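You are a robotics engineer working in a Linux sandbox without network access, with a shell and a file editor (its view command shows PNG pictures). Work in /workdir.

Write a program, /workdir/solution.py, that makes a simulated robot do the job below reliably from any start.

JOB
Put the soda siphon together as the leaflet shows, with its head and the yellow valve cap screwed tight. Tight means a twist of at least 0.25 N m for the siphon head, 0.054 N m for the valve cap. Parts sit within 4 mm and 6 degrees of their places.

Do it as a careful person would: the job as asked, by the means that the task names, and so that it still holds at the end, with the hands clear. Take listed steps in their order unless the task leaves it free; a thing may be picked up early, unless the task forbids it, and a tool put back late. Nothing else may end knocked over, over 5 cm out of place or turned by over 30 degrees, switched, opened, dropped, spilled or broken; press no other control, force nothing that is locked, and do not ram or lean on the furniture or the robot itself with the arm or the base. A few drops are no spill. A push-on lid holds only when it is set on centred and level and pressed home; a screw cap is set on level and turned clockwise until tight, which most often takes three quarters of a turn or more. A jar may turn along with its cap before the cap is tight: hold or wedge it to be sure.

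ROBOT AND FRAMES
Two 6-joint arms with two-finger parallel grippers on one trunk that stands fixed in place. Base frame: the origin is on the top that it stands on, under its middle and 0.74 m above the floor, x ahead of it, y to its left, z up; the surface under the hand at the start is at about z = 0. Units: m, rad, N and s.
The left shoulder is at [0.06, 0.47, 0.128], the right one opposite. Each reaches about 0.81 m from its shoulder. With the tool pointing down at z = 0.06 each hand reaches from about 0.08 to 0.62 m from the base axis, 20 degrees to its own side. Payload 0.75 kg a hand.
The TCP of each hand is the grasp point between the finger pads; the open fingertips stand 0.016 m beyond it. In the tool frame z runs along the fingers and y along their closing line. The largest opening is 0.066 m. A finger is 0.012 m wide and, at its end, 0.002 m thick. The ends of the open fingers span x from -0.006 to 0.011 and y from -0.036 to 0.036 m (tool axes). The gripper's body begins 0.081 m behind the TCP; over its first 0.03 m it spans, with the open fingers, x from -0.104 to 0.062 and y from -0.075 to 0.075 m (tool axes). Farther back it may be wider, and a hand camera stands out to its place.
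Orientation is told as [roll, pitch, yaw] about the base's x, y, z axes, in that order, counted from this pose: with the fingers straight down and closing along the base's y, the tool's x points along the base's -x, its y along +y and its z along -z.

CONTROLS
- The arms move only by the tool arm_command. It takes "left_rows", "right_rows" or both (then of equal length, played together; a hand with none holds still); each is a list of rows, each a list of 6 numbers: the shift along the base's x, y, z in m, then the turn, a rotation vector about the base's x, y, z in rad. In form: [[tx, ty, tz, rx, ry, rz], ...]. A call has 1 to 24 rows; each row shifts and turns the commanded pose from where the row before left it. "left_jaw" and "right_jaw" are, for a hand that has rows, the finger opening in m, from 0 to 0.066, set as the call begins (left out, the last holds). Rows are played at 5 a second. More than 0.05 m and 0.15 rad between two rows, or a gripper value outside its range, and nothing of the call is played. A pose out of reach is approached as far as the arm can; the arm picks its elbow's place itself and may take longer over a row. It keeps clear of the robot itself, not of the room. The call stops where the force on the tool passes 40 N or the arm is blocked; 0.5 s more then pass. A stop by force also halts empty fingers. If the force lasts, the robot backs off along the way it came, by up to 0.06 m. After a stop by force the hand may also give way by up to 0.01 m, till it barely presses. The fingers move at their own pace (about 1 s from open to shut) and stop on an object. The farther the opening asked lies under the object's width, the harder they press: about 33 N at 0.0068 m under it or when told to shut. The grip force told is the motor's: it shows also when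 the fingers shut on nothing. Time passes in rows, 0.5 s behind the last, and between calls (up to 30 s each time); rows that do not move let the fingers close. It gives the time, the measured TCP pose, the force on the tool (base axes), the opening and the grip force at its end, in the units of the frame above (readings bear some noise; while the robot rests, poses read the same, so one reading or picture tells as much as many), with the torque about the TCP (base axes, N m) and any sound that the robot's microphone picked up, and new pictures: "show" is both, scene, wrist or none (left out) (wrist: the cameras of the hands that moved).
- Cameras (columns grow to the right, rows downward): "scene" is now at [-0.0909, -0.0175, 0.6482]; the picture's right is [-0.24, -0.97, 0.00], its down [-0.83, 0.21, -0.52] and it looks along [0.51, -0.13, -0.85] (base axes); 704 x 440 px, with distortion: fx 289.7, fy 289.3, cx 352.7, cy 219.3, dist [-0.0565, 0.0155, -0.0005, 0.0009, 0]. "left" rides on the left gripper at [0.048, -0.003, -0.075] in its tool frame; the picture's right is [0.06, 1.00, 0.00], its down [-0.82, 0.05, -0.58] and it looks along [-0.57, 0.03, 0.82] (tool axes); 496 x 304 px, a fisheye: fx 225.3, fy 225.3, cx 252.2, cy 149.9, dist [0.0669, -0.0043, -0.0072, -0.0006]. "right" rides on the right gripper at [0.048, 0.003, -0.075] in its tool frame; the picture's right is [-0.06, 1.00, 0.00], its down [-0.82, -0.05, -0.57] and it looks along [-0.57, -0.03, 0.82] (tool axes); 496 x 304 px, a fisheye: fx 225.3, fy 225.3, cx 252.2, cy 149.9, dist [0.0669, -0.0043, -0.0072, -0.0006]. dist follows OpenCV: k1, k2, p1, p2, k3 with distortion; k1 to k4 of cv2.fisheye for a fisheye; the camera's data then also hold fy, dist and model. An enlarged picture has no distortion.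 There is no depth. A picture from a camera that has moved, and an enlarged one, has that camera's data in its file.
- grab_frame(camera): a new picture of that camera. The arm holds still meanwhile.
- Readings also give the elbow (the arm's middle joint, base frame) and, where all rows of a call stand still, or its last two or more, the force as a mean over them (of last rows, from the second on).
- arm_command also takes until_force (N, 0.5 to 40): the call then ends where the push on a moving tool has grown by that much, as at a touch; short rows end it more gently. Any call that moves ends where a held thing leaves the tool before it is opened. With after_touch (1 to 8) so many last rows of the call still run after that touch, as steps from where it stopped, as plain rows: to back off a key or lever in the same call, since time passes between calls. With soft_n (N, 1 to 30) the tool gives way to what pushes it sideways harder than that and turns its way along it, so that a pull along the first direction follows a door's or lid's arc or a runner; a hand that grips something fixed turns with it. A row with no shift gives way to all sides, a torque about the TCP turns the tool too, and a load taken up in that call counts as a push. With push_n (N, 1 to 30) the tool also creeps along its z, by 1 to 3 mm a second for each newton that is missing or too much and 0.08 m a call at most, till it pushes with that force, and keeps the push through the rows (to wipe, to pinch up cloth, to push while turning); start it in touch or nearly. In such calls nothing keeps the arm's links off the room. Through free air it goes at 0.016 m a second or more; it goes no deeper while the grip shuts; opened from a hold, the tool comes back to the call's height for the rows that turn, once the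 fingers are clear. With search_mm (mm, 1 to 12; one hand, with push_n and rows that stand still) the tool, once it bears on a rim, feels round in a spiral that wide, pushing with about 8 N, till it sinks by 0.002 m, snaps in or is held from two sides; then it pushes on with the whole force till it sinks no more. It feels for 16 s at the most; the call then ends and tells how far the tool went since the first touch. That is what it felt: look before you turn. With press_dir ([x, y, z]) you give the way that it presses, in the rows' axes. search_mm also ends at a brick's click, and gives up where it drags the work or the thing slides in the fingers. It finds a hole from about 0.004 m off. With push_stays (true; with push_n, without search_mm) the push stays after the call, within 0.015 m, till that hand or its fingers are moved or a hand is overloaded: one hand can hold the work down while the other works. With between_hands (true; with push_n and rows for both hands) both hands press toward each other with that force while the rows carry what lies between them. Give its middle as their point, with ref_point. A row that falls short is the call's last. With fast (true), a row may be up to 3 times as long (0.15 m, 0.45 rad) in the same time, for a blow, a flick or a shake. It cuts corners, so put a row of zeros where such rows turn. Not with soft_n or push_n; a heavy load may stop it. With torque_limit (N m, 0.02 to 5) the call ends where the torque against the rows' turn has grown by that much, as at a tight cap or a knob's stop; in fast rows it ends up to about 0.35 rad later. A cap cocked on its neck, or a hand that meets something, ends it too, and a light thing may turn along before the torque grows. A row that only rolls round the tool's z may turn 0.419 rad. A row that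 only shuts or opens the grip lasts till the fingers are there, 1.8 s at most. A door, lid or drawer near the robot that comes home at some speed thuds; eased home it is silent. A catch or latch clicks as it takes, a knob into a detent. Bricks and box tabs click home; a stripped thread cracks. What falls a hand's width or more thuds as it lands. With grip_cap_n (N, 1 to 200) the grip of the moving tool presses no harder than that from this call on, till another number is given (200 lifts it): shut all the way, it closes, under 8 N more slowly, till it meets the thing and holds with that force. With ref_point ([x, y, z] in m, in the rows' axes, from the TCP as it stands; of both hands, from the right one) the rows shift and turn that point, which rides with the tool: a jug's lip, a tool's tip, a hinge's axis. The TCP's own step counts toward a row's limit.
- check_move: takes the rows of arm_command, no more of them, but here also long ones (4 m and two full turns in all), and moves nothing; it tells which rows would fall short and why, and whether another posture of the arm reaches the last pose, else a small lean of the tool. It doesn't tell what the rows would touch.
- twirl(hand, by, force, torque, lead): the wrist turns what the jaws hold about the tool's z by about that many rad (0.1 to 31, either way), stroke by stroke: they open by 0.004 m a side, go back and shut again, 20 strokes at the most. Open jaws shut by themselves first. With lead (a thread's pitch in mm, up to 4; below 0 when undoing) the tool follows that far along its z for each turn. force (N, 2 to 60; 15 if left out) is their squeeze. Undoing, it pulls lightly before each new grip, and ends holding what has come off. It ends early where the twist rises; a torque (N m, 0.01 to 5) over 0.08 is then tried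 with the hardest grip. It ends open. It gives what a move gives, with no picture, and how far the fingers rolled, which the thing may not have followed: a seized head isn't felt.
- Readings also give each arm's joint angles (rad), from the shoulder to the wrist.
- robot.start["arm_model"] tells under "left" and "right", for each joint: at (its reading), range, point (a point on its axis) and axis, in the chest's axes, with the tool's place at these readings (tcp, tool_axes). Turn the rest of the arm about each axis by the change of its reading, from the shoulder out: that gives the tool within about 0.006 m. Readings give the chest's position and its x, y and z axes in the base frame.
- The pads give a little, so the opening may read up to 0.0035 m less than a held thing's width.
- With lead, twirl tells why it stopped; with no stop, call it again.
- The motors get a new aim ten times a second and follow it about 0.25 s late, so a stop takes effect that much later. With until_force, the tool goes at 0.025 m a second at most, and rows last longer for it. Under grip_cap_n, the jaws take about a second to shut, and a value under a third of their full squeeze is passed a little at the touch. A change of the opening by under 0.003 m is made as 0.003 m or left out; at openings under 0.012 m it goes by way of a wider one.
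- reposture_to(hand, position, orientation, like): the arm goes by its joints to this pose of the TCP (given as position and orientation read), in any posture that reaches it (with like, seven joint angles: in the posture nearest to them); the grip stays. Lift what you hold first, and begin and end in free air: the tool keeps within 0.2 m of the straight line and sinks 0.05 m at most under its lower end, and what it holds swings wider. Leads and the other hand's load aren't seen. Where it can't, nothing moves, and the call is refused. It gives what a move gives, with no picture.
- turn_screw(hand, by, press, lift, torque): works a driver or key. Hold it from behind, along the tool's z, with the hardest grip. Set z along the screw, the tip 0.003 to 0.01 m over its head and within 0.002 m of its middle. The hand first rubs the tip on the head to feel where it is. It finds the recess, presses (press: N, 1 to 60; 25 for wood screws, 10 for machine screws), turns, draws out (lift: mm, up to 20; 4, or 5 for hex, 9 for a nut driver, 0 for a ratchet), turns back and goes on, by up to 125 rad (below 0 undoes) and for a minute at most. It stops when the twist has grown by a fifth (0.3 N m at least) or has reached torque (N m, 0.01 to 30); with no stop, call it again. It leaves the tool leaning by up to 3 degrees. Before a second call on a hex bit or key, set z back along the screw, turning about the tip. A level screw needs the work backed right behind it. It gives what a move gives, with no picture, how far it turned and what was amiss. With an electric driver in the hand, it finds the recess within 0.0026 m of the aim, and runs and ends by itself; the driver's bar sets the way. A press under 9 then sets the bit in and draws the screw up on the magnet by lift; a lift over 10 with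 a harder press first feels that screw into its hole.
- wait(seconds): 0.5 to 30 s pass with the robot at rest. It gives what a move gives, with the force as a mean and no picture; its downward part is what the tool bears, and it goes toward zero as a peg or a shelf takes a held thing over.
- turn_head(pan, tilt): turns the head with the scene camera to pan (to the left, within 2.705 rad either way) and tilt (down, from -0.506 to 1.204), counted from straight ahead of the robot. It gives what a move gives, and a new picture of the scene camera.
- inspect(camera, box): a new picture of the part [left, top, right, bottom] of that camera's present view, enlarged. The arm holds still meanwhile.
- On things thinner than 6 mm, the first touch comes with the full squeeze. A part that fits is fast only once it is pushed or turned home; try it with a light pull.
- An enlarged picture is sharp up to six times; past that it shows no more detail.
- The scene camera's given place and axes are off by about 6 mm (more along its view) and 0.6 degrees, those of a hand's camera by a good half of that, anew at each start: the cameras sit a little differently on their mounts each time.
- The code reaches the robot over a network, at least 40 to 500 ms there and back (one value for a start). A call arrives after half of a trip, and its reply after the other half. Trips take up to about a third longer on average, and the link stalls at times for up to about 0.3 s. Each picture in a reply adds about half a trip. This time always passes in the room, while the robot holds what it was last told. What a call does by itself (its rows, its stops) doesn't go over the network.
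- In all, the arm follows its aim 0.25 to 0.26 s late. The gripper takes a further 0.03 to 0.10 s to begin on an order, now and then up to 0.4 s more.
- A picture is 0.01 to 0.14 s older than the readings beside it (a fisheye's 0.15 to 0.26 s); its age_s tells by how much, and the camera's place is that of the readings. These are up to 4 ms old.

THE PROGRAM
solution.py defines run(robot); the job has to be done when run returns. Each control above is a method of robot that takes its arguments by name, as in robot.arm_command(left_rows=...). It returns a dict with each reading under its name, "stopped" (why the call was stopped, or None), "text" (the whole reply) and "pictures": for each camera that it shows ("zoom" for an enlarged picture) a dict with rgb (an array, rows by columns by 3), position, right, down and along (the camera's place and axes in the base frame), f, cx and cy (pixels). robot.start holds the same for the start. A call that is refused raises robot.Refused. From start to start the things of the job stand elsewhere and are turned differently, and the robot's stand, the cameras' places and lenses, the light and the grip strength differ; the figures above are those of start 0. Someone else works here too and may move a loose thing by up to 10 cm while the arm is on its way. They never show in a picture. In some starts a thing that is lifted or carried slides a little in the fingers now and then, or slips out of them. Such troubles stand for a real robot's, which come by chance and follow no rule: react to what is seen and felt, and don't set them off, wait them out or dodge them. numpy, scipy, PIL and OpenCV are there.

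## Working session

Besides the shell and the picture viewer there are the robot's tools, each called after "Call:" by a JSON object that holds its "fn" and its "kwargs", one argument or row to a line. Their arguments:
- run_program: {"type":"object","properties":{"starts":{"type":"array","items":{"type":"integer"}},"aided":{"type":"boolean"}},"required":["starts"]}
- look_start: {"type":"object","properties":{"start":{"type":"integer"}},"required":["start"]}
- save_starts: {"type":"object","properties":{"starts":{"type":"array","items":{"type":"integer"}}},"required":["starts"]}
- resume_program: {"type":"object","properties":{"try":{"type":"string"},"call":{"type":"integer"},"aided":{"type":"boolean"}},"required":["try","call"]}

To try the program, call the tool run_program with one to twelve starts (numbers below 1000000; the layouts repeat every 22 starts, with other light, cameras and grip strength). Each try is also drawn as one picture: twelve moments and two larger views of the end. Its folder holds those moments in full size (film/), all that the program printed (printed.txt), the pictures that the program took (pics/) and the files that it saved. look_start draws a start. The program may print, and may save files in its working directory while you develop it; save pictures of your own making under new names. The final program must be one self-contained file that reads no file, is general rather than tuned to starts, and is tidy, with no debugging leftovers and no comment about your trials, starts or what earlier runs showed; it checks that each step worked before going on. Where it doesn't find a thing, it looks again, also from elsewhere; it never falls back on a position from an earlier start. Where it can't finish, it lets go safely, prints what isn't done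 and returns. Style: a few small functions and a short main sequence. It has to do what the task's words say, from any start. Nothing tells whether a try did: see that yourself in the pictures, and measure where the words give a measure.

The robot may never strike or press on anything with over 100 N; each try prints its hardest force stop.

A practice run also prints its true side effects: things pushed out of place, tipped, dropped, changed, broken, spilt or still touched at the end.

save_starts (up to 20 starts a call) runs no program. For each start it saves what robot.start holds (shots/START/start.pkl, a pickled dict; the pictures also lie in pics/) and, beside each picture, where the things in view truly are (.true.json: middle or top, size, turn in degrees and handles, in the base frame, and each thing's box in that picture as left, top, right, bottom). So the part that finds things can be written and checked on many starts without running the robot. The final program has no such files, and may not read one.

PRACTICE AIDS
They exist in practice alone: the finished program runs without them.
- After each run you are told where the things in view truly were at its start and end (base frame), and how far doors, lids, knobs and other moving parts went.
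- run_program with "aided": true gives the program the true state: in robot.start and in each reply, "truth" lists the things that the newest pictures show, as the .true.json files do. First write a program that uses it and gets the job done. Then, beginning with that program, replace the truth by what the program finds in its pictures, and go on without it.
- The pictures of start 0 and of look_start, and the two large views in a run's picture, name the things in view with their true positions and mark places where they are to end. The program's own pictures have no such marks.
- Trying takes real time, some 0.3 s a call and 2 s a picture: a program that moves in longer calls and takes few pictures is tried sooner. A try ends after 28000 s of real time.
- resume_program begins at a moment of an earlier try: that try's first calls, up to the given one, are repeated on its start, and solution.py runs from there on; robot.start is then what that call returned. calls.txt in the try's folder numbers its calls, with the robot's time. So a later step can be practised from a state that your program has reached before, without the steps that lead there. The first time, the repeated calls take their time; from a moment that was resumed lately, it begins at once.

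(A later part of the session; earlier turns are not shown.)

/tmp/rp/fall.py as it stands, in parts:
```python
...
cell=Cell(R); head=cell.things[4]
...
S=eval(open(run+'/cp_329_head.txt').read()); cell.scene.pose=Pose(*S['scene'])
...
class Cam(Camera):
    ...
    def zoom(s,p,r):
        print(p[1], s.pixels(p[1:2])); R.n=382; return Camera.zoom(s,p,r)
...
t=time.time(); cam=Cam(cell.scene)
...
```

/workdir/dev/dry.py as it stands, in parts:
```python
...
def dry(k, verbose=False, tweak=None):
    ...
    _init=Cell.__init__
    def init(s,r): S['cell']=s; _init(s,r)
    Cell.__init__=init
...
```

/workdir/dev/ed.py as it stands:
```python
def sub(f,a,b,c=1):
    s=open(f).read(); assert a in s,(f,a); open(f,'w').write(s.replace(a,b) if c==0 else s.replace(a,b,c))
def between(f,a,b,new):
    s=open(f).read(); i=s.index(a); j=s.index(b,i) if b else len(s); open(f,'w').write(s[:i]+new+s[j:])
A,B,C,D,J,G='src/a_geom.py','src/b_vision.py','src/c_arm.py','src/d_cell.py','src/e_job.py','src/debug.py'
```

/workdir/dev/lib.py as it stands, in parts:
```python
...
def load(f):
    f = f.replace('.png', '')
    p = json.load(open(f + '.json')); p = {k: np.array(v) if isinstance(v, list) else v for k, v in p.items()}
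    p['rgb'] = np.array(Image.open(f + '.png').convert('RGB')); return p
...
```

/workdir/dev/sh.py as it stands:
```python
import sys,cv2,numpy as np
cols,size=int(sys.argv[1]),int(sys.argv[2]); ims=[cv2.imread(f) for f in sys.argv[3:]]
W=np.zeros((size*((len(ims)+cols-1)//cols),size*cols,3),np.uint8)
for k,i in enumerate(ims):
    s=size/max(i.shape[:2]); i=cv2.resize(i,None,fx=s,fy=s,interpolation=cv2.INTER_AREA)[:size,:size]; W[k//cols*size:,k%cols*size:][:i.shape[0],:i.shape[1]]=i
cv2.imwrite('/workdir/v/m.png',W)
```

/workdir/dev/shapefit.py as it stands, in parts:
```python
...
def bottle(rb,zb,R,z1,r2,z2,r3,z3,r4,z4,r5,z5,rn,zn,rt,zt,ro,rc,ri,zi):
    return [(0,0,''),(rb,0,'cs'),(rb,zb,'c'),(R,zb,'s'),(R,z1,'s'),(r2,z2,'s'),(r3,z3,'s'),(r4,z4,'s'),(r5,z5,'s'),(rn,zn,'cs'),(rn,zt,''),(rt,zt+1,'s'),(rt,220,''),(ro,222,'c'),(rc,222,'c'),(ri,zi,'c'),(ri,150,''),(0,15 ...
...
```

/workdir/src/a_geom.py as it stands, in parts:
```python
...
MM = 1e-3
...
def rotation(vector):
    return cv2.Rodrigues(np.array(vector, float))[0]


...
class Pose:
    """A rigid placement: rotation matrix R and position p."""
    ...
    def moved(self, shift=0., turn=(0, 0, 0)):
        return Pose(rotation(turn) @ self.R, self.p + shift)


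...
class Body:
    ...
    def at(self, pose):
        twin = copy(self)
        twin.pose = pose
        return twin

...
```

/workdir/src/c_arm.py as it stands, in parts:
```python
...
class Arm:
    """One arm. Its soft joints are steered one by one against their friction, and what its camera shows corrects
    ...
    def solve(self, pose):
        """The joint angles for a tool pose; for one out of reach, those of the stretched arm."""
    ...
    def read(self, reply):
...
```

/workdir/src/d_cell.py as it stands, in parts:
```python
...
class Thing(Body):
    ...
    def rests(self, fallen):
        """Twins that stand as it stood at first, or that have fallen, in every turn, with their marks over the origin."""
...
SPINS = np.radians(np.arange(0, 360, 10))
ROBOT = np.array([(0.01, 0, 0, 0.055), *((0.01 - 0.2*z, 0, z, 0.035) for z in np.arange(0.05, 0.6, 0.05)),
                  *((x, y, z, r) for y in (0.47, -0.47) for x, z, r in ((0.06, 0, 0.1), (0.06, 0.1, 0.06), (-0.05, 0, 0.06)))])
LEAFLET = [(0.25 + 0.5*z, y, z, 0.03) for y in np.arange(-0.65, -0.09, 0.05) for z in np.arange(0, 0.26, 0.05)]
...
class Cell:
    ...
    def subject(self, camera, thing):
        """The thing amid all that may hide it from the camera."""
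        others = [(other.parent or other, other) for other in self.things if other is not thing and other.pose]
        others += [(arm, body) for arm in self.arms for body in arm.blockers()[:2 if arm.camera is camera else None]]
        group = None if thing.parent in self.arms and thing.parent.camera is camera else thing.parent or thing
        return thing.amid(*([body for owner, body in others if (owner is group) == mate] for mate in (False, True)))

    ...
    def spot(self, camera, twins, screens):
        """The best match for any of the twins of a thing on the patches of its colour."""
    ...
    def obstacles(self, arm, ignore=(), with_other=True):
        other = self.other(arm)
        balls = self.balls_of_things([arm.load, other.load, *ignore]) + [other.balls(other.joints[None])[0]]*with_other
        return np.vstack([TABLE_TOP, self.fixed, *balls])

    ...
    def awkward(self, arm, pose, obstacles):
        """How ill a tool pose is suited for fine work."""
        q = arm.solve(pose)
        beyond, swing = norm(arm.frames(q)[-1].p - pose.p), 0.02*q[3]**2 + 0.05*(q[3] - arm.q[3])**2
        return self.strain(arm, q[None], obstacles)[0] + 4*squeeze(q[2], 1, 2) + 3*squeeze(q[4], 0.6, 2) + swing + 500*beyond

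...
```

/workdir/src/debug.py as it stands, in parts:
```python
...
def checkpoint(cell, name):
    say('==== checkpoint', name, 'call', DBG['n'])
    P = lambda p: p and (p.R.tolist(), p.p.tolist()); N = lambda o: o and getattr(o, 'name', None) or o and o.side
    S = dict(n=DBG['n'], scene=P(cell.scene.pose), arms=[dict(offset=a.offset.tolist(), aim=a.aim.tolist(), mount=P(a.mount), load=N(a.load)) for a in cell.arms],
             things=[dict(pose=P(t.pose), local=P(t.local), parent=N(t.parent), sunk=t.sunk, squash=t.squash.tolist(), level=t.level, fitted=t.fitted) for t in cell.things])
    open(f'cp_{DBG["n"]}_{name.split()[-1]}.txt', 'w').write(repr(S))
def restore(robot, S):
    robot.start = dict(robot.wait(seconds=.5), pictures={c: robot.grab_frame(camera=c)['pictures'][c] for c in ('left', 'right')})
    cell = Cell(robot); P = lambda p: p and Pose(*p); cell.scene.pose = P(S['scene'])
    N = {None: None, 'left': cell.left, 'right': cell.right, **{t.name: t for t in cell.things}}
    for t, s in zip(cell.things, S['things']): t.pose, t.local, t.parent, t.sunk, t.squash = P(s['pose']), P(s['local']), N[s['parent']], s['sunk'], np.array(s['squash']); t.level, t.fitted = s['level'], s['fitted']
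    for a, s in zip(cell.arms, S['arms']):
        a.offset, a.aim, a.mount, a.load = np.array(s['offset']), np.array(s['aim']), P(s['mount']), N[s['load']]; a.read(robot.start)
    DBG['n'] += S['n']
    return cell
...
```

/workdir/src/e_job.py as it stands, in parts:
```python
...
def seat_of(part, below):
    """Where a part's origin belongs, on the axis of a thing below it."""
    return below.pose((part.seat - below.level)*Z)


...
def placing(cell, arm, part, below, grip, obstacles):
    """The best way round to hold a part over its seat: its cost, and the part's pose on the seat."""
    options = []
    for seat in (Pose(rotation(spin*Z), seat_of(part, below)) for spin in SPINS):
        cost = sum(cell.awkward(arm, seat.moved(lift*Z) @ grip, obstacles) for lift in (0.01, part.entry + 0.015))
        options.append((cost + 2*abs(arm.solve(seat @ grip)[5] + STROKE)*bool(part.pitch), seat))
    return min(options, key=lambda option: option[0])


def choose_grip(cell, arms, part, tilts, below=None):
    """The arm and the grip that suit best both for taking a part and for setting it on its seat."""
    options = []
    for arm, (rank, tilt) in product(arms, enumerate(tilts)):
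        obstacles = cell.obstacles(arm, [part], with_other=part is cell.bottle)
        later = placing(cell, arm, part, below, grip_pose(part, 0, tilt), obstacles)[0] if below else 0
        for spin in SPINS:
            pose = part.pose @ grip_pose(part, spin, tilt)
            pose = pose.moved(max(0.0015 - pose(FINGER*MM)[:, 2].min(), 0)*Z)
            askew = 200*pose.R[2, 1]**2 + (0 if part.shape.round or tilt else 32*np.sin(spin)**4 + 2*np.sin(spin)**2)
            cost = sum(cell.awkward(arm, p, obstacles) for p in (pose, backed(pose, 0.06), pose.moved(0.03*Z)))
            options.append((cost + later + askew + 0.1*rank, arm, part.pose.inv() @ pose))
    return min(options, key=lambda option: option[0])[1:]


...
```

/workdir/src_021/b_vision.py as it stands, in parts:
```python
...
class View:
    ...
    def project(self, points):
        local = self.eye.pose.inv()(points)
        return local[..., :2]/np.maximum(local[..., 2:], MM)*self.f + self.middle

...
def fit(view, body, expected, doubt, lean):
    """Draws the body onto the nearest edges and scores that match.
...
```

```bash
cd /workdir; export OMP_NUM_THREADS=1 OPENBLAS_NUM_THREADS=1; cat > /tmp/rp/d13.py <<'E'
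import sys; sys.path.insert(0,'/workdir/dev')
import dry, numpy as np
np.set_printoptions(precision=2,suppress=True,linewidth=200)
dry.LIM=.01
def tweak(G,T,S):
    Cell=G['Cell']
    def route(self,arm,end,obs): return np.linspace(arm.joints,end,40)
    _cg=G['choose_grip']
    def cg(cell,arms,part,tilts,below=None):
        for arm in arms:
            for tilt in tilts:
                a,grip=_cg(cell,[arm],part,[tilt],below)
                obs=cell.obstacles(arm,[part],with_other=False)
                pose=part.pose@grip
                later=G['placing'](cell,arm,part,below,G['grip_pose'](part,0,tilt),obs) if below else (0,None)
                if part.name=='riser tube': print(part.name,arm.side,tilt,'take %.2f'%cell.awkward(arm,pose,obs),arm.solve(pose),'later %.2f'%later[0], arm.solve(later[1].moved((part.entry+.015)*G['Z'])@G['grip_pose'](part,0,tilt)))
        r=_cg(cell,arms,part,tilts,below); print(part.name,'->',r[0].side, part.pose.p, cell.bottle.pose.p)
        if part.name=='riser tube': sys.exit()
        return r
    G['choose_grip']=cg
    _bo=G['back_off']
    def bo(cell):
        print('back_off', [(a.pose.p,a.q) for a in cell.arms]); _bo(cell)
    G['back_off']=bo
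print(dry.dry(int(sys.argv[1]),tweak=tweak))
E
python3 /tmp/rp/d13.py 13 & python3 /tmp/rp/d13.py 14 | head -3; wait
```

```text
back_off [(array([0.27, 0.45, 0.27]), array([-0.09, -0.42,  1.84, -0.01,  1.81, -0.09])), (array([ 0.22, -0.45,  0.33]), array([ 0.11, -0.52,  1.71,  0.01,  2.05,  0.12]))]
neck sleeve -> left [0.16 0.25 0.06] [ 0.2 -0.   0. ]
sealing ring -> left [0.12 0.2  0.03] [ 0.2 -0.   0. ]
riser tube left 0.9 take 0.02 [-1.11  0.15  1.7  -0.74  1.82  2.17] later 2.17 [-1.13  0.08  0.94 -0.35  1.29  0.38]
riser tube left 0.8 take 0.00 [-1.4  -0.55  2.34 -0.37  0.61  0.52] later 2.31 [-1.3   0.15  0.79  0.05  1.41 -0.06]
riser tube left 0.7 take 0.00 [-1.42 -0.51  2.26 -0.27  0.72  0.41] later 3.22 [-1.29  0.31  0.47  0.05  1.66 -0.05]
riser tube left 1.0 take 0.03 [-1.04  0.1   1.81 -0.86  1.75  2.13] later 2.23 [-1.04  0.07  1.02 -0.61  1.25  0.65]
riser tube left 1.1 take 0.03 [-1.02  0.14  1.83 -0.93  1.79  2.17] later 2.31 [-1.02  0.01  1.17 -0.72  1.12  0.75]
riser tube left 1.2 take 0.04 [-1.    0.18  1.84 -0.99  1.83  2.2 ] later 2.41 [-1.01 -0.04  1.29 -0.84  1.    0.86]
riser tube left 1.3 take 0.05 [-0.98  0.22  1.86 -1.05  1.88  2.24] later 2.52 [-0.88  0.13  1.15 -1.2   1.32  1.18]
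riser tube right 0.9 take 0.08 [ 1.46  0.35  1.41  0.5   0.57 -0.65] later 0.91 [ 1.38  0.06  0.97 -0.27  1.25  0.3 ]
riser tube right 0.8 take 0.03 [ 1.52  0.37  1.33  0.12  0.66 -0.16] later 1.07 [ 1.3   0.14  0.8  -0.05  1.41  0.06]
riser tube right 0.7 take 0.03 [ 1.53  0.42  1.2   0.08  0.83 -0.13] later 1.91 [ 1.29  0.29  0.5  -0.05  1.65  0.05]
riser tube right 1.0 take 0.14 [ 1.39  0.37  1.43  0.9   0.63 -1.14] later 0.92 [ 1.48  0.03  1.07 -0.54  1.19  0.58]
riser tube right 1.1 take 0.23 [ 1.38  0.35  1.52  1.16  0.58 -1.39] later 0.96 [ 1.49 -0.03  1.21 -0.64  1.05  0.67]
riser tube right 1.2 take 0.91 [ 1.43  0.3   1.66  1.57  0.34 -1.71] later 1.02 [ 1.51 -0.08  1.33 -0.77  0.93  0.79]
riser tube right 1.3 take 0.84 [ 1.43  0.31  1.72  2.01  0.39 -2.14] later 1.08 [ 1.65  0.07  1.22 -1.17  1.24  1.16]
riser tube -> right [0.07 0.14 0.2 ] [ 0.2 -0.   0. ]
back_off [(array([0.27, 0.45, 0.27]), array([-0.09, -0.42,  1.84, -0.01,  1.81, -0.09])), (array([ 0.22, -0.45,  0.33]), array([ 0.11, -0.52,  1.71,  0.01,  2.05,  0.12]))]
neck sleeve -> left [0.21 0.26 0.06] [ 0.12 -0.08  0.  ]
sealing ring -> left [0.18 0.2  0.03] [ 0.12 -0.08  0.  ]
```

```bash
cd /workdir; export OMP_NUM_THREADS=1 OPENBLAS_NUM_THREADS=1; python3 - <<'E'
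exec(open('dev/ed.py').read())
sub('dev/dry.py',"def init(s,r): S['cell']=s; _init(s,r)","def init(s,r): S['cell']=s; _init(s,r); Arm.read=lambda *a:None")
E
cat > /tmp/rp/d13.py <<'E'
import sys; sys.path.insert(0,'/workdir/dev')
import dry, numpy as np
np.set_printoptions(precision=2,suppress=True,linewidth=200)
dry.LIM=.01
def tweak(G,T,S):
    Cell=G['Cell']
    _r=Cell.route
    def route(self,arm,end,obs):
        r=_r(self,arm,end,obs) if arm.load and arm.load.name=='riser tube' else np.linspace(arm.joints,end,40)
        print(arm.side,arm.joints,'->',end, r.min(0), r.max(0))
        if arm.load and arm.load.name=='riser tube': print(arm.load.local.R, arm.load.local.p); sys.exit()
        return r
    Cell.route=route
    G['gaps_']=G['gaps']
print(dry.dry(int(sys.argv[1]),tweak=tweak))
E
python3 /tmp/rp/d13.py 13 | tail -8
```

```text
left [-0.09 -0.42  1.84 -0.01  1.81 -0.09] -> [-1.29  0.06  1.43  0.04  1.05 -0.08] [-1.29 -0.42  1.43 -0.01  1.05 -0.09] [-0.09  0.06  1.84  0.04  1.81 -0.08]
right [ 0.11 -0.52  1.71  0.01  2.05  0.12] -> [ 1.72 -0.16  1.73 -0.62  1.23  1.14] [ 0.11 -0.52  1.71 -0.62  1.23  0.12] [ 1.72 -0.16  1.73  0.01  2.05  1.14]
left [-1.29 -0.01  1.5   0.05  1.06 -0.08] -> [-0.09 -0.42  1.84 -0.01  1.81 -0.09] [-1.29 -0.42  1.5  -0.01  1.06 -0.09] [-0.09 -0.01  1.84  0.05  1.81 -0.08]
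right [ 1.72 -0.16  1.73 -0.62  1.23  1.14] -> [ 1.42  0.16  1.5   0.48  0.68 -0.63] [ 1.42 -0.16  1.5  -0.62  0.68 -0.63] [1.72 0.16 1.73 0.48 1.23 1.14]
right [ 1.46  0.33  1.29  0.42  0.7  -0.54] -> [ 1.02  0.7   0.2   1.3   2.49 -1.29] [ 0.73 -0.31  0.2   0.42  0.7  -1.3 ] [ 1.46  0.7   1.29  1.3   2.49 -0.3 ]
[[ 0.48 -0.4  -0.78]
 [-0.64 -0.77  0.  ]
 [-0.6   0.5  -0.62]] [ 0.01 -0.    0.01]
```

```bash
cd /workdir; export OMP_NUM_THREADS=1 OPENBLAS_NUM_THREADS=1; python3 - <<'E'
exec(open('dev/ed.py').read())
sub(J,'''    options = []
    for seat in (Pose(rotation(spin*Z), seat_of(part, below)) for spin in SPINS):''','''    arm, options = copy(arm), []
    arm.load, arm.width = None, part.width
    for seat in (Pose(rotation(spin*Z), seat_of(part, below)) for spin in SPINS):''')
sub(J,"options.append((cost + later + askew + 0.1*rank, arm,","options.append((cost + later + askew + 0.1*rank + 3*arms.index(arm), arm,")
sub(G,"squash=t.squash.tolist(), level=t.level, fitted=t.fitted) for t in cell.things])","squash=t.squash.tolist(), level=t.level, fitted=t.fitted, up=t.up.tolist(), handled=t.handled) for t in cell.things], fixed=cell.fixed[len(ROBOT)+len(LEAFLET):].round(4).tolist())")
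sub(G,"t.level, t.fitted = s['level'], s['fitted']","t.level, t.fitted, t.up, t.handled = s['level'], s['fitted'], np.array(s.get('up', Z)), s.get('handled', s['fitted'])\n    cell.fixed = np.vstack([cell.fixed, np.reshape(S.get('fixed', []), (-1, 4))])")
E
(timeout 2400 python3 dev/dry.py 10 > /tmp/rp/dry_all.txt 2>&1 &) ; cat /tmp/rp/fall.py
```

```text
import sys, time, glob, numpy as np, cv2, pickle
sys.path.insert(0,'/workdir/dev'); from replay import *
exec(''.join(open(f'/workdir/src/{n}.py').read() for n in ('a_geom','b_vision','c_arm','d_cell')))
run='/workdir/runs/021_start24'; R=Replay(run); R.n=0
cell=Cell(R); head=cell.things[4]
R.n=380; print([R.log[i][0] for i in range(380,392)])
R.n=380
S=eval(open(run+'/cp_329_head.txt').read()); cell.scene.pose=Pose(*S['scene'])
for t,s in zip(cell.things,S['things']): t.pose=Pose(*s['pose'])
head.pose=None
for a in cell.arms: a.read(R.log[378][2])
pic=lambda i: loadpic(R.pics[i])
class Cam(Camera):
    def __init__(s,c): vars(s).update(vars(c))
    def patches(s,*a): R.n=380; return Camera.patches(s,*a)
    def zoom(s,p,r):
        print(p[1], s.pixels(p[1:2])); R.n=382; return Camera.zoom(s,p,r)
_s=search
def search(v,b,*a):
    m=_s(v,b,*a); print(b.up.round(2), round(m.score,2), len(m.points), m.body and (m.body.pose([0,0,.0355]).round(3), m.body.pose.R[2].round(2)))
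    if m.body:
        im=v.rgb[...,::-1].copy()
        for p,w in zip(v.project(m.body.pose(m.points)),m.weights): cv2.circle(im,tuple(int(x) for x in p),1,(0,255,0) if w>0 else (255,0,255),-1)
        cv2.imwrite(f'/tmp/rp/f{len(glob.glob("/tmp/rp/f*.jpg"))}.jpg',im)
    return m
t=time.time(); cam=Cam(cell.scene)
cam.patches=lambda *a: np.array([[.331,.021,.023]])
print(cell.spot(cam,[*cell.subject(cam,head).rests(True)],np.array([[0,0,-1,.01]])).score, time.time()-t)
```

```bash
cd /workdir; ls runs/021_start24/pics | sed -n 1,400p | grep -v json | awk -F_ '$1>=329' | tr '\n' ' '; grep -n "true\|head" runs/021_start24/printed.txt | head -20 | cut -c1-250
```

```text
330_zoom.png 331_zoom.png 346_zoom.png 347_zoom.png 348_zoom.png 358_zoom.png 359_zoom.png 360_zoom.png 364_zoom.png 365_zoom.png 366_zoom.png 374_zoom.png 377_zoom.png 389_zoom.png 395_zoom.png 401_zoom.png 407_zoom.png 409_zoom.png 420_zoom.png 422_zoom.png 423_scene.png 424_zoom.png 425_zoom.png 426_zoom.png 427_zoom.png 428_zoom.png 429_zoom.png 430_zoom.png 431_zoom.png 432_zoom.png 433_zoom.png 436_left.png 437_zoom.png 438_zoom.png 439_zoom.png 440_zoom.png 441_zoom.png 442_zoom.png 443_zoom.png 444_zoom.png 445_zoom.png 446_zoom.png 452_left.png 453_zoom.png 454_zoom.png 455_zoom.png 456_zoom.png 462_left.png 463_zoom.png 464_zoom.png 465_zoom.png 466_zoom.png 467_zoom.png 468_zoom.png 469_zoom.png 470_zoom.png 471_zoom.png 472_zoom.png 477_right.png 478_zoom.png 479_zoom.png 480_zoom.png 481_zoom.png 482_zoom.png 483_zoom.png 484_zoom.png 486_zoom.png 491_right.png 492_zoom.png 493_zoom.png 494_zoom.png 495_zoom.png 496_zoom.png 497_zoom.png 498_zoom.png 499_zoom.png 500_zoom.png 501_zoom.png 507_right.png 508_zoom.png 509_zoom.png 510_zoom.png 511_zoom.png 512_zoom.png 513_zoom.png 514_zoom.png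 518_zoom.png 520_zoom.png 521_scene.png 522_zoom.png 523_zoom.png 524_zoom.png 525_zoom.png 526_zoom.png 527_zoom.png 528_zoom.png 529_zoom.png 530_zoom.png 531_zoom.png 534_left.png 535_zoom.png 536_zoom.png 537_zoom.png 538_zoom.png 539_zoom.png 540_zoom.png 541_zoom.png 542_zoom.png 543_zoom.png 544_zoom.png 550_left.png 551_zoom.png 552_zoom.png 553_zoom.png 554_zoom.png 555_zoom.png 560_left.png 1:Setback: the siphon head is not where it was seen.
2:Setback: the siphon head is nowhere to be seen.
3:Setback: the siphon head is nowhere to be seen.
4:Setback: the siphon head is nowhere to be seen.
5:Setback: the siphon head is nowhere to be seen.
6:Not fitted: siphon head, valve cap
```

```bash
cd /workdir; python3 dev/sh.py 4 400 runs/021_start24/pics/{374,377,389,395,401,407,409,422}_zoom.png runs/021_start24/pics/{424,425,426,427}_zoom.png; grep -n "head\|right" runs/021_start24/log.txt | sed -n '/\[3[6-9][0-9]\|\[4[0-2][0-9]/p' | cut -c1-260 | head -40
```

```text
125:[365  505s  704w  64c] right move by [  5. 221. 258.] to [155. -47. 292.] err [ 2.3 -2.4  6.5] [ 0.1 -0.4 -0.2] q [ 1.36  0.32  0.91 -0.06  1.92 -2.89] w 0.0415
128:[369  509s  722w  67c] SETBACK the siphon head is not where it was seen
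130:[370  513s  729w  67c] right jaws 0.066 {} -> 0.0656 0.0
131:[371  516s  732w  67c] right move by [-0. -0. 48.] to [157. -49. 347.] err [ 0.3  9.3 -6. ] [ 1.2 -0.1  0.4] q [ 1.36  0.49  0.47 -0.06  2.17 -2.9 ] w 0.0656
133:[376  541s  748w  68c] right move by [  63. -410.  -11.] to [ 220. -450.  330.] err [-0.7  0.2 -0.6] [-0.   0.5 -0.1] q [ 0.12 -0.52  1.72 -0.04  2.05  0.07] w 0.0656
```

View /workdir/v/m.png

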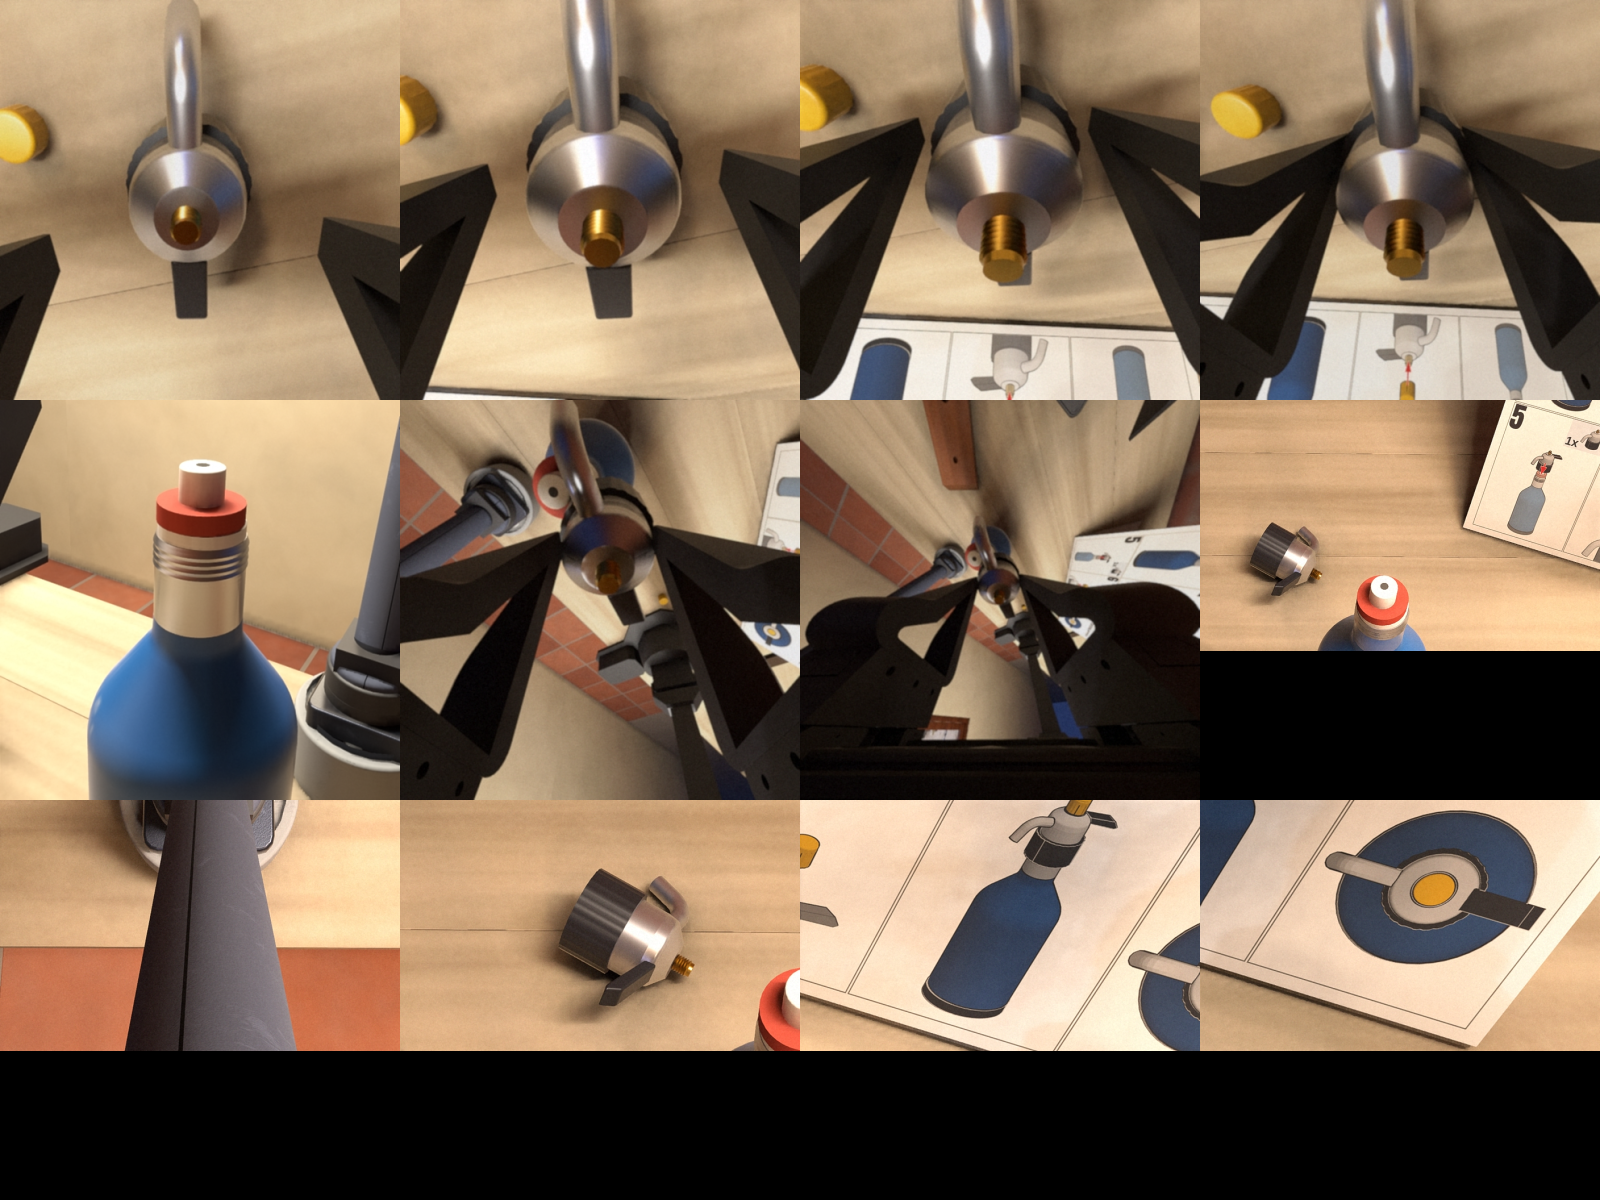

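```bash
cd /workdir; python3 - <<'E'
import pickle
L=pickle.load(open('runs/021_start24/log.pkl','rb'))
for i in (370,380,382,383,len(L)-1):
    print(i,L[i][0],[t for t in (L[i][2].get('truth') or []) if t['name']=='siphon head'])
E
python3 dev/sh.py 2 800 runs/021_start24/pics/{425,422}_zoom.png; cat /tmp/rp/dry_all.txt | cut -c1-200
```

```text
370 arm_command [{'name': 'siphon head', 'centre': [0.331, 0.021, 0.023], 'size': [0.05, 0.115, 0.071], 'yaw': -55.0, 'tilt': 102, 'foot_top_z': [-0.028, 0.073]}]
380 grab_frame [{'name': 'siphon head', 'centre': [0.331, 0.021, 0.023], 'size': [0.05, 0.115, 0.071], 'yaw': -55.0, 'tilt': 102, 'foot_top_z': [-0.028, 0.073]}]
382 inspect [{'name': 'siphon head', 'centre': [0.331, 0.021, 0.023], 'size': [0.05, 0.115, 0.071], 'yaw': -55.0, 'tilt': 102, 'foot_top_z': [-0.028, 0.073]}]
383 inspect [{'name': 'siphon head', 'centre': [0.331, 0.021, 0.023], 'size': [0.05, 0.115, 0.071], 'yaw': -55.0, 'tilt': 102, 'foot_top_z': [-0.028, 0.073]}]
760 arm_command [{'name': 'siphon head', 'centre': [0.331, 0.021, 0.023], 'size': [0.05, 0.115, 0.071], 'yaw': -55.0, 'tilt': 102, 'foot_top_z': [-0.028, 0.073]}]
```

View /workdir/runs/021_start24/pics/425_zoom.png

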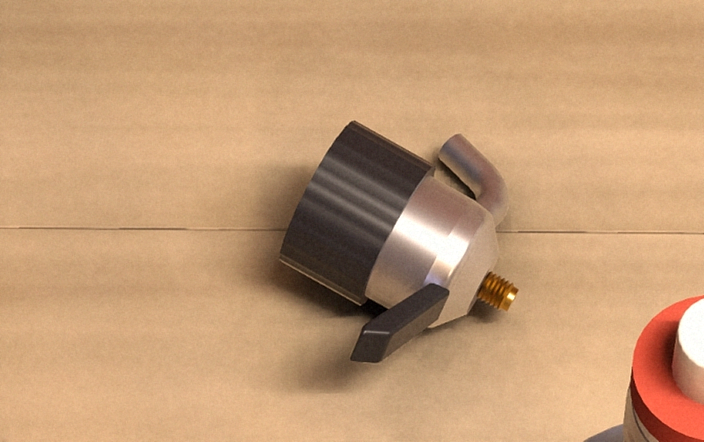

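```bash
cd /workdir; export OMP_NUM_THREADS=1; cat > /tmp/rp/fall2.py <<'E'
exec(open('/tmp/rp/fall.py').read().split("_s=search")[0])
cam=Cam(cell.scene); v=cam.zoom(np.array([[.331,.021,.023]]*3),.07)
cam.patches=lambda *a: np.array([[.331,.021,.023]])
cam.zoom=lambda *a: v
m=cell.spot(cam,[*cell.subject(cam,head).rests(True)],np.array([[0,0,-1,.01]]))
P=m.body.pose; print(m.score,P.p,P.z)
spin=np.arctan2(P.z[1],P.z[0]); ims=[]
for roll in (-150,-140,-130,-120,-110,110,120,130,140,150):
    R_=Rotation.from_euler('ZYZ',[spin,np.radians(102),np.radians(roll)]).as_matrix(); Q=Pose(R_,P.p)
    mm=fit(v,m.body.at(Q),Q,.005,.04); Q=mm.body.pose
    im=cv2.resize(v.rgb[...,::-1],None,fx=2,fy=2)
    for s in (1,-1):
        pts=v.project(Q(np.array([(19,6.9*s,53),(57,6.9*s,46.2),(57,-6.9*s,46.2)])*MM))*2
        cv2.polylines(im,[np.int32(pts)],False,(0,255,0),1)
        pts=v.project(Q(np.array([(-20,5*s,45),(-34,5*s,44),(-46,5*s,36)])*MM))*2
        cv2.polylines(im,[np.int32(pts)],False,(0,255,255),1)
    im=im[200:800,500:1100].copy(); cv2.putText(im,f'{roll} {mm.score:.2f}',(5,25),0,.9,(255,0,0),2); ims.append(cv2.resize(im,(400,400)))
cv2.imwrite('/workdir/v/m.png',np.vstack([np.hstack(ims[:5]),np.hstack(ims[5:])]))
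E
cd /tmp/rp; python3 fall2.py
```

```text
['grab_frame', 'inspect', 'inspect', 'inspect', 'inspect', 'inspect', 'inspect', 'inspect', 'inspect', 'inspect', 'inspect', 'arm_command']
[0.331 0.021 0.023] [[342.95137862 160.44226826]]
0.6035427876585592 [0.3455352  0.05430351 0.03113881] [-0.43990485 -0.87446237 -0.20444873]
```

View /workdir/v/m.png

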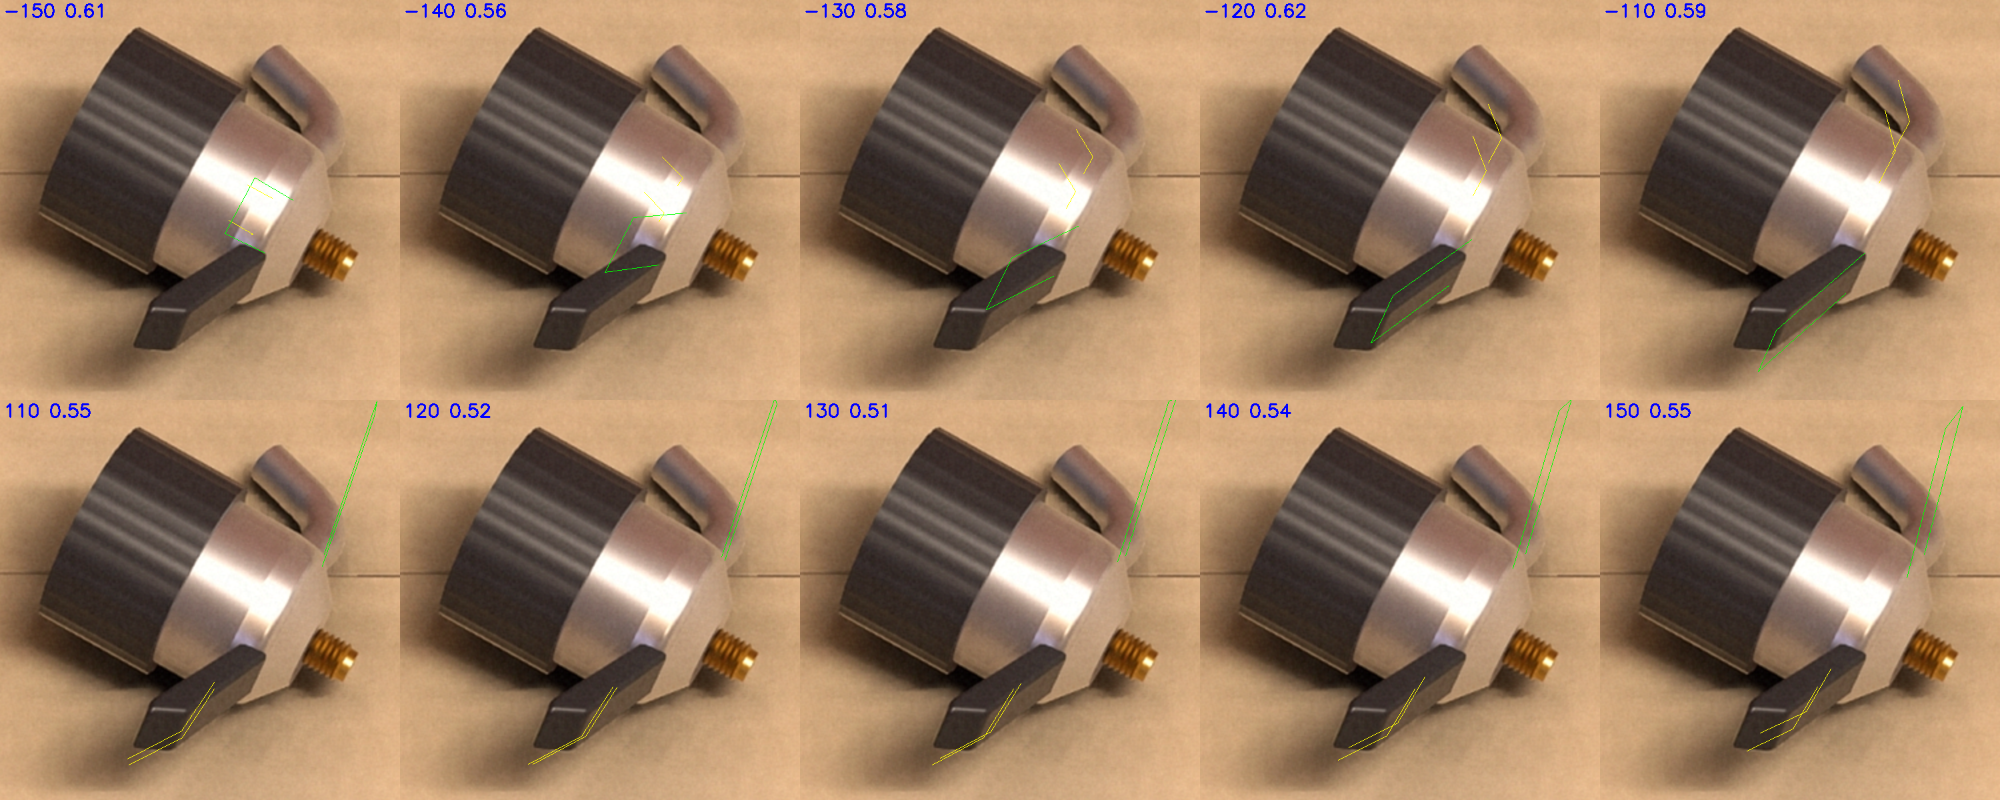

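```bash
cd /workdir; ls runs/021_start*/o*_left_head.jpg | awk -F/ '{print $2"/"$3}' | tr '\n' ' '; cat dev/replay.py; cat /tmp/rp/dry_all.txt | cut -c1-200
```

```text
021_start23/o397_left_head.jpg 021_start23/o402_left_head.jpg 021_start23/o417_left_head.jpg 021_start23/o425_left_head.jpg 021_start23/o444_left_head.jpg 021_start23/o455_left_head.jpg 021_start23/o580_left_head.jpg 021_start23/o642_left_head.jpg 021_start23/o647_left_head.jpg 021_start23/o657_left_head.jpg 021_start23/o669_left_head.jpg 021_start23/o738_left_head.jpg 021_start24/o395_left_head.jpg 021_start24/o396_left_head.jpg 021_start24/o397_left_head.jpg 021_start24/o400_left_head.jpg 021_start24/o402_left_head.jpg 021_start24/o404_left_head.jpg 021_start24/o411_left_head.jpg 021_start24/o412_left_head.jpg 021_start24/o413_left_head.jpg 021_start24/o419_left_head.jpg 021_start24/o420_left_head.jpg 021_start24/o421_left_head.jpg 021_start24/o424_left_head.jpg 021_start24/o425_left_head.jpg 021_start24/o427_left_head.jpg 021_start24/o428_left_head.jpg 021_start24/o489_left_head.jpg 021_start24/o490_left_head.jpg 021_start24/o491_left_head.jpg 021_start24/o495_left_head.jpg 021_start24/o496_left_head.jpg 021_start24/o497_left_head.jpg 021_start24/o504_left_head.jpg 021_start24/o505_left_head.jpg 021_start24/o506_left_head.jpg 021_start24/o507_left_head.jpg 021_start24/o514_left_head.jpg 021_start24/o515_left_head.jpg 021_start24/o518_left_head.jpg 021_start24/o520_left_head.jpg 021_start24/o522_left_head.jpg 021_start24/o523_left_head.jpg 021_start24/o586_left_head.jpg 021_start24/o587_left_head.jpg 021_start24/o588_left_head.jpg 021_start24/o591_left_head.jpg 021_start24/o593_left_head.jpg 021_start24/o594_left_head.jpg 021_start24/o602_left_head.jpg 021_start24/o603_left_head.jpg 021_start24/o604_left_head.jpg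 021_start24/o605_left_head.jpg 021_start24/o611_left_head.jpg 021_start24/o612_left_head.jpg 021_start24/o615_left_head.jpg 021_start24/o617_left_head.jpg 021_start24/o619_left_head.jpg 021_start24/o620_left_head.jpg 021_start24/o683_left_head.jpg 021_start24/o684_left_head.jpg 021_start24/o685_left_head.jpg 021_start24/o688_left_head.jpg 021_start24/o690_left_head.jpg 021_start24/o691_left_head.jpg 021_start24/o699_left_head.jpg 021_start24/o700_left_head.jpg 021_start24/o701_left_head.jpg 021_start24/o702_left_head.jpg 021_start24/o704_left_head.jpg 021_start24/o710_left_head.jpg 021_start24/o711_left_head.jpg 021_start24/o714_left_head.jpg 021_start24/o715_left_head.jpg 021_start24/o716_left_head.jpg 021_start24/o718_left_head.jpg 021_start26/o490_left_head.jpg 021_start26/o495_left_head.jpg 021_start26/o503_left_head.jpg 021_start26/o519_left_head.jpg 021_start26/o534_left_head.jpg 021_start26/o545_left_head.jpg 021_start26/o636_left_head.jpg 021_start26/o681_left_head.jpg 021_start26/o686_left_head.jpg 021_start26/o699_left_head.jpg 021_start26/o711_left_head.jpg 021_start26/o782_left_head.jpg 021_start29/o416_left_head.jpg 021_start29/o421_left_head.jpg 021_start29/o436_left_head.jpg 021_start29/o447_left_head.jpg 021_start29/o456_left_head.jpg 021_start29/o466_left_head.jpg 021_start29/o590_left_head.jpg 021_start29/o635_left_head.jpg 021_start29/o640_left_head.jpg 021_start29/o648_left_head.jpg 021_start29/o663_left_head.jpg 021_start30/o426_left_head.jpg 021_start30/o431_left_head.jpg 021_start30/o438_left_head.jpg 021_start30/o447_left_head.jpg 021_start30/o464_left_head.jpg 021_start30/o476_left_head.jpg 021_start30/o576_left_head.jpg 021_start30/o621_left_head.jpg 021_start30/o626_left_head.jpg 021_start30/o632_left_head.jpg 021_start30/o643_left_head.jpg 021_start30/o741_left_head.jpg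 021_start43/o455_left_head.jpg 021_start43/o460_left_head.jpg 021_start43/o468_left_head.jpg 021_start43/o477_left_head.jpg 021_start43/o493_left_head.jpg 021_start43/o505_left_head.jpg 021_start43/o623_left_head.jpg 021_start43/o685_left_head.jpg 021_start43/o690_left_head.jpg 021_start43/o697_left_head.jpg 021_start43/o708_left_head.jpg 021_start43/o790_left_head.jpg """Replays a recorded run offline: Replay(run) is a robot that returns the recorded replies."""
import pickle, json, glob, os, numpy as np
from PIL import Image
class Done(BaseException): pass
def loadpic(f):
    p = json.load(open(f[:-4] + '.json')); p['rgb'] = np.array(Image.open(f).convert('RGB')); return p
class Replay:
    class Refused(Exception): pass
    def __init__(s, run, stop=10**9):
        k = run.rstrip('/').split('start')[-1]
        s.start = pickle.load(open(run + '/start.pkl' if os.path.exists(run + '/start.pkl') else f'/workdir/shots/{k}/start.pkl', 'rb'))
        s.log = pickle.load(open(run + '/log.pkl', 'rb')); s.n = 0; s.stop = stop
        pics = sorted(f for f in glob.glob(run + '/pics/*.png') if not os.path.basename(f).startswith('000'))
        pics.sort(key=lambda f: int(os.path.basename(f).split('_')[0]))
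        s.pics = dict(zip([i for i, l in enumerate(s.log) if l[0] in ('inspect', 'turn_head', 'grab_frame')], pics))
    def __getattr__(s, name):
        if name.startswith('__'): raise AttributeError(name)
        def f(**k):
            if s.n >= min(s.stop, len(s.log)): raise Done
            n, kk, r = s.log[s.n]
            if n != name: print('diverged at', s.n + 1, n, name); raise Done
            r = dict(r)
            if s.n in s.pics: r['pictures'] = {s.pics[s.n].split('_')[-1][:-4]: loadpic(s.pics[s.n])}
            s.n += 1
            return r
        return f
```

```bash
cd /workdir/runs; python3 ../dev/sh.py 4 480 021_start23/o{425,580,738}_left_head.jpg 021_start26/o{519,636}_left_head.jpg 021_start29/o{436,590}_left_head.jpg 021_start30/o{438,576}_left_head.jpg 021_start43/o{468,623,790}_left_head.jpg 2>&1 | tail -1; ls ../v/m.png v/m.png 2>/dev/null; cat ../dev/sh.py
```

```text
../v/m.png
import sys,cv2,numpy as np
cols,size=int(sys.argv[1]),int(sys.argv[2]); ims=[cv2.imread(f) for f in sys.argv[3:]]
W=np.zeros((size*((len(ims)+cols-1)//cols),size*cols,3),np.uint8)
for k,i in enumerate(ims):
    s=size/max(i.shape[:2]); i=cv2.resize(i,None,fx=s,fy=s,interpolation=cv2.INTER_AREA)[:size,:size]; W[k//cols*size:,k%cols*size:][:i.shape[0],:i.shape[1]]=i
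cv2.imwrite('/workdir/v/m.png',W)
```

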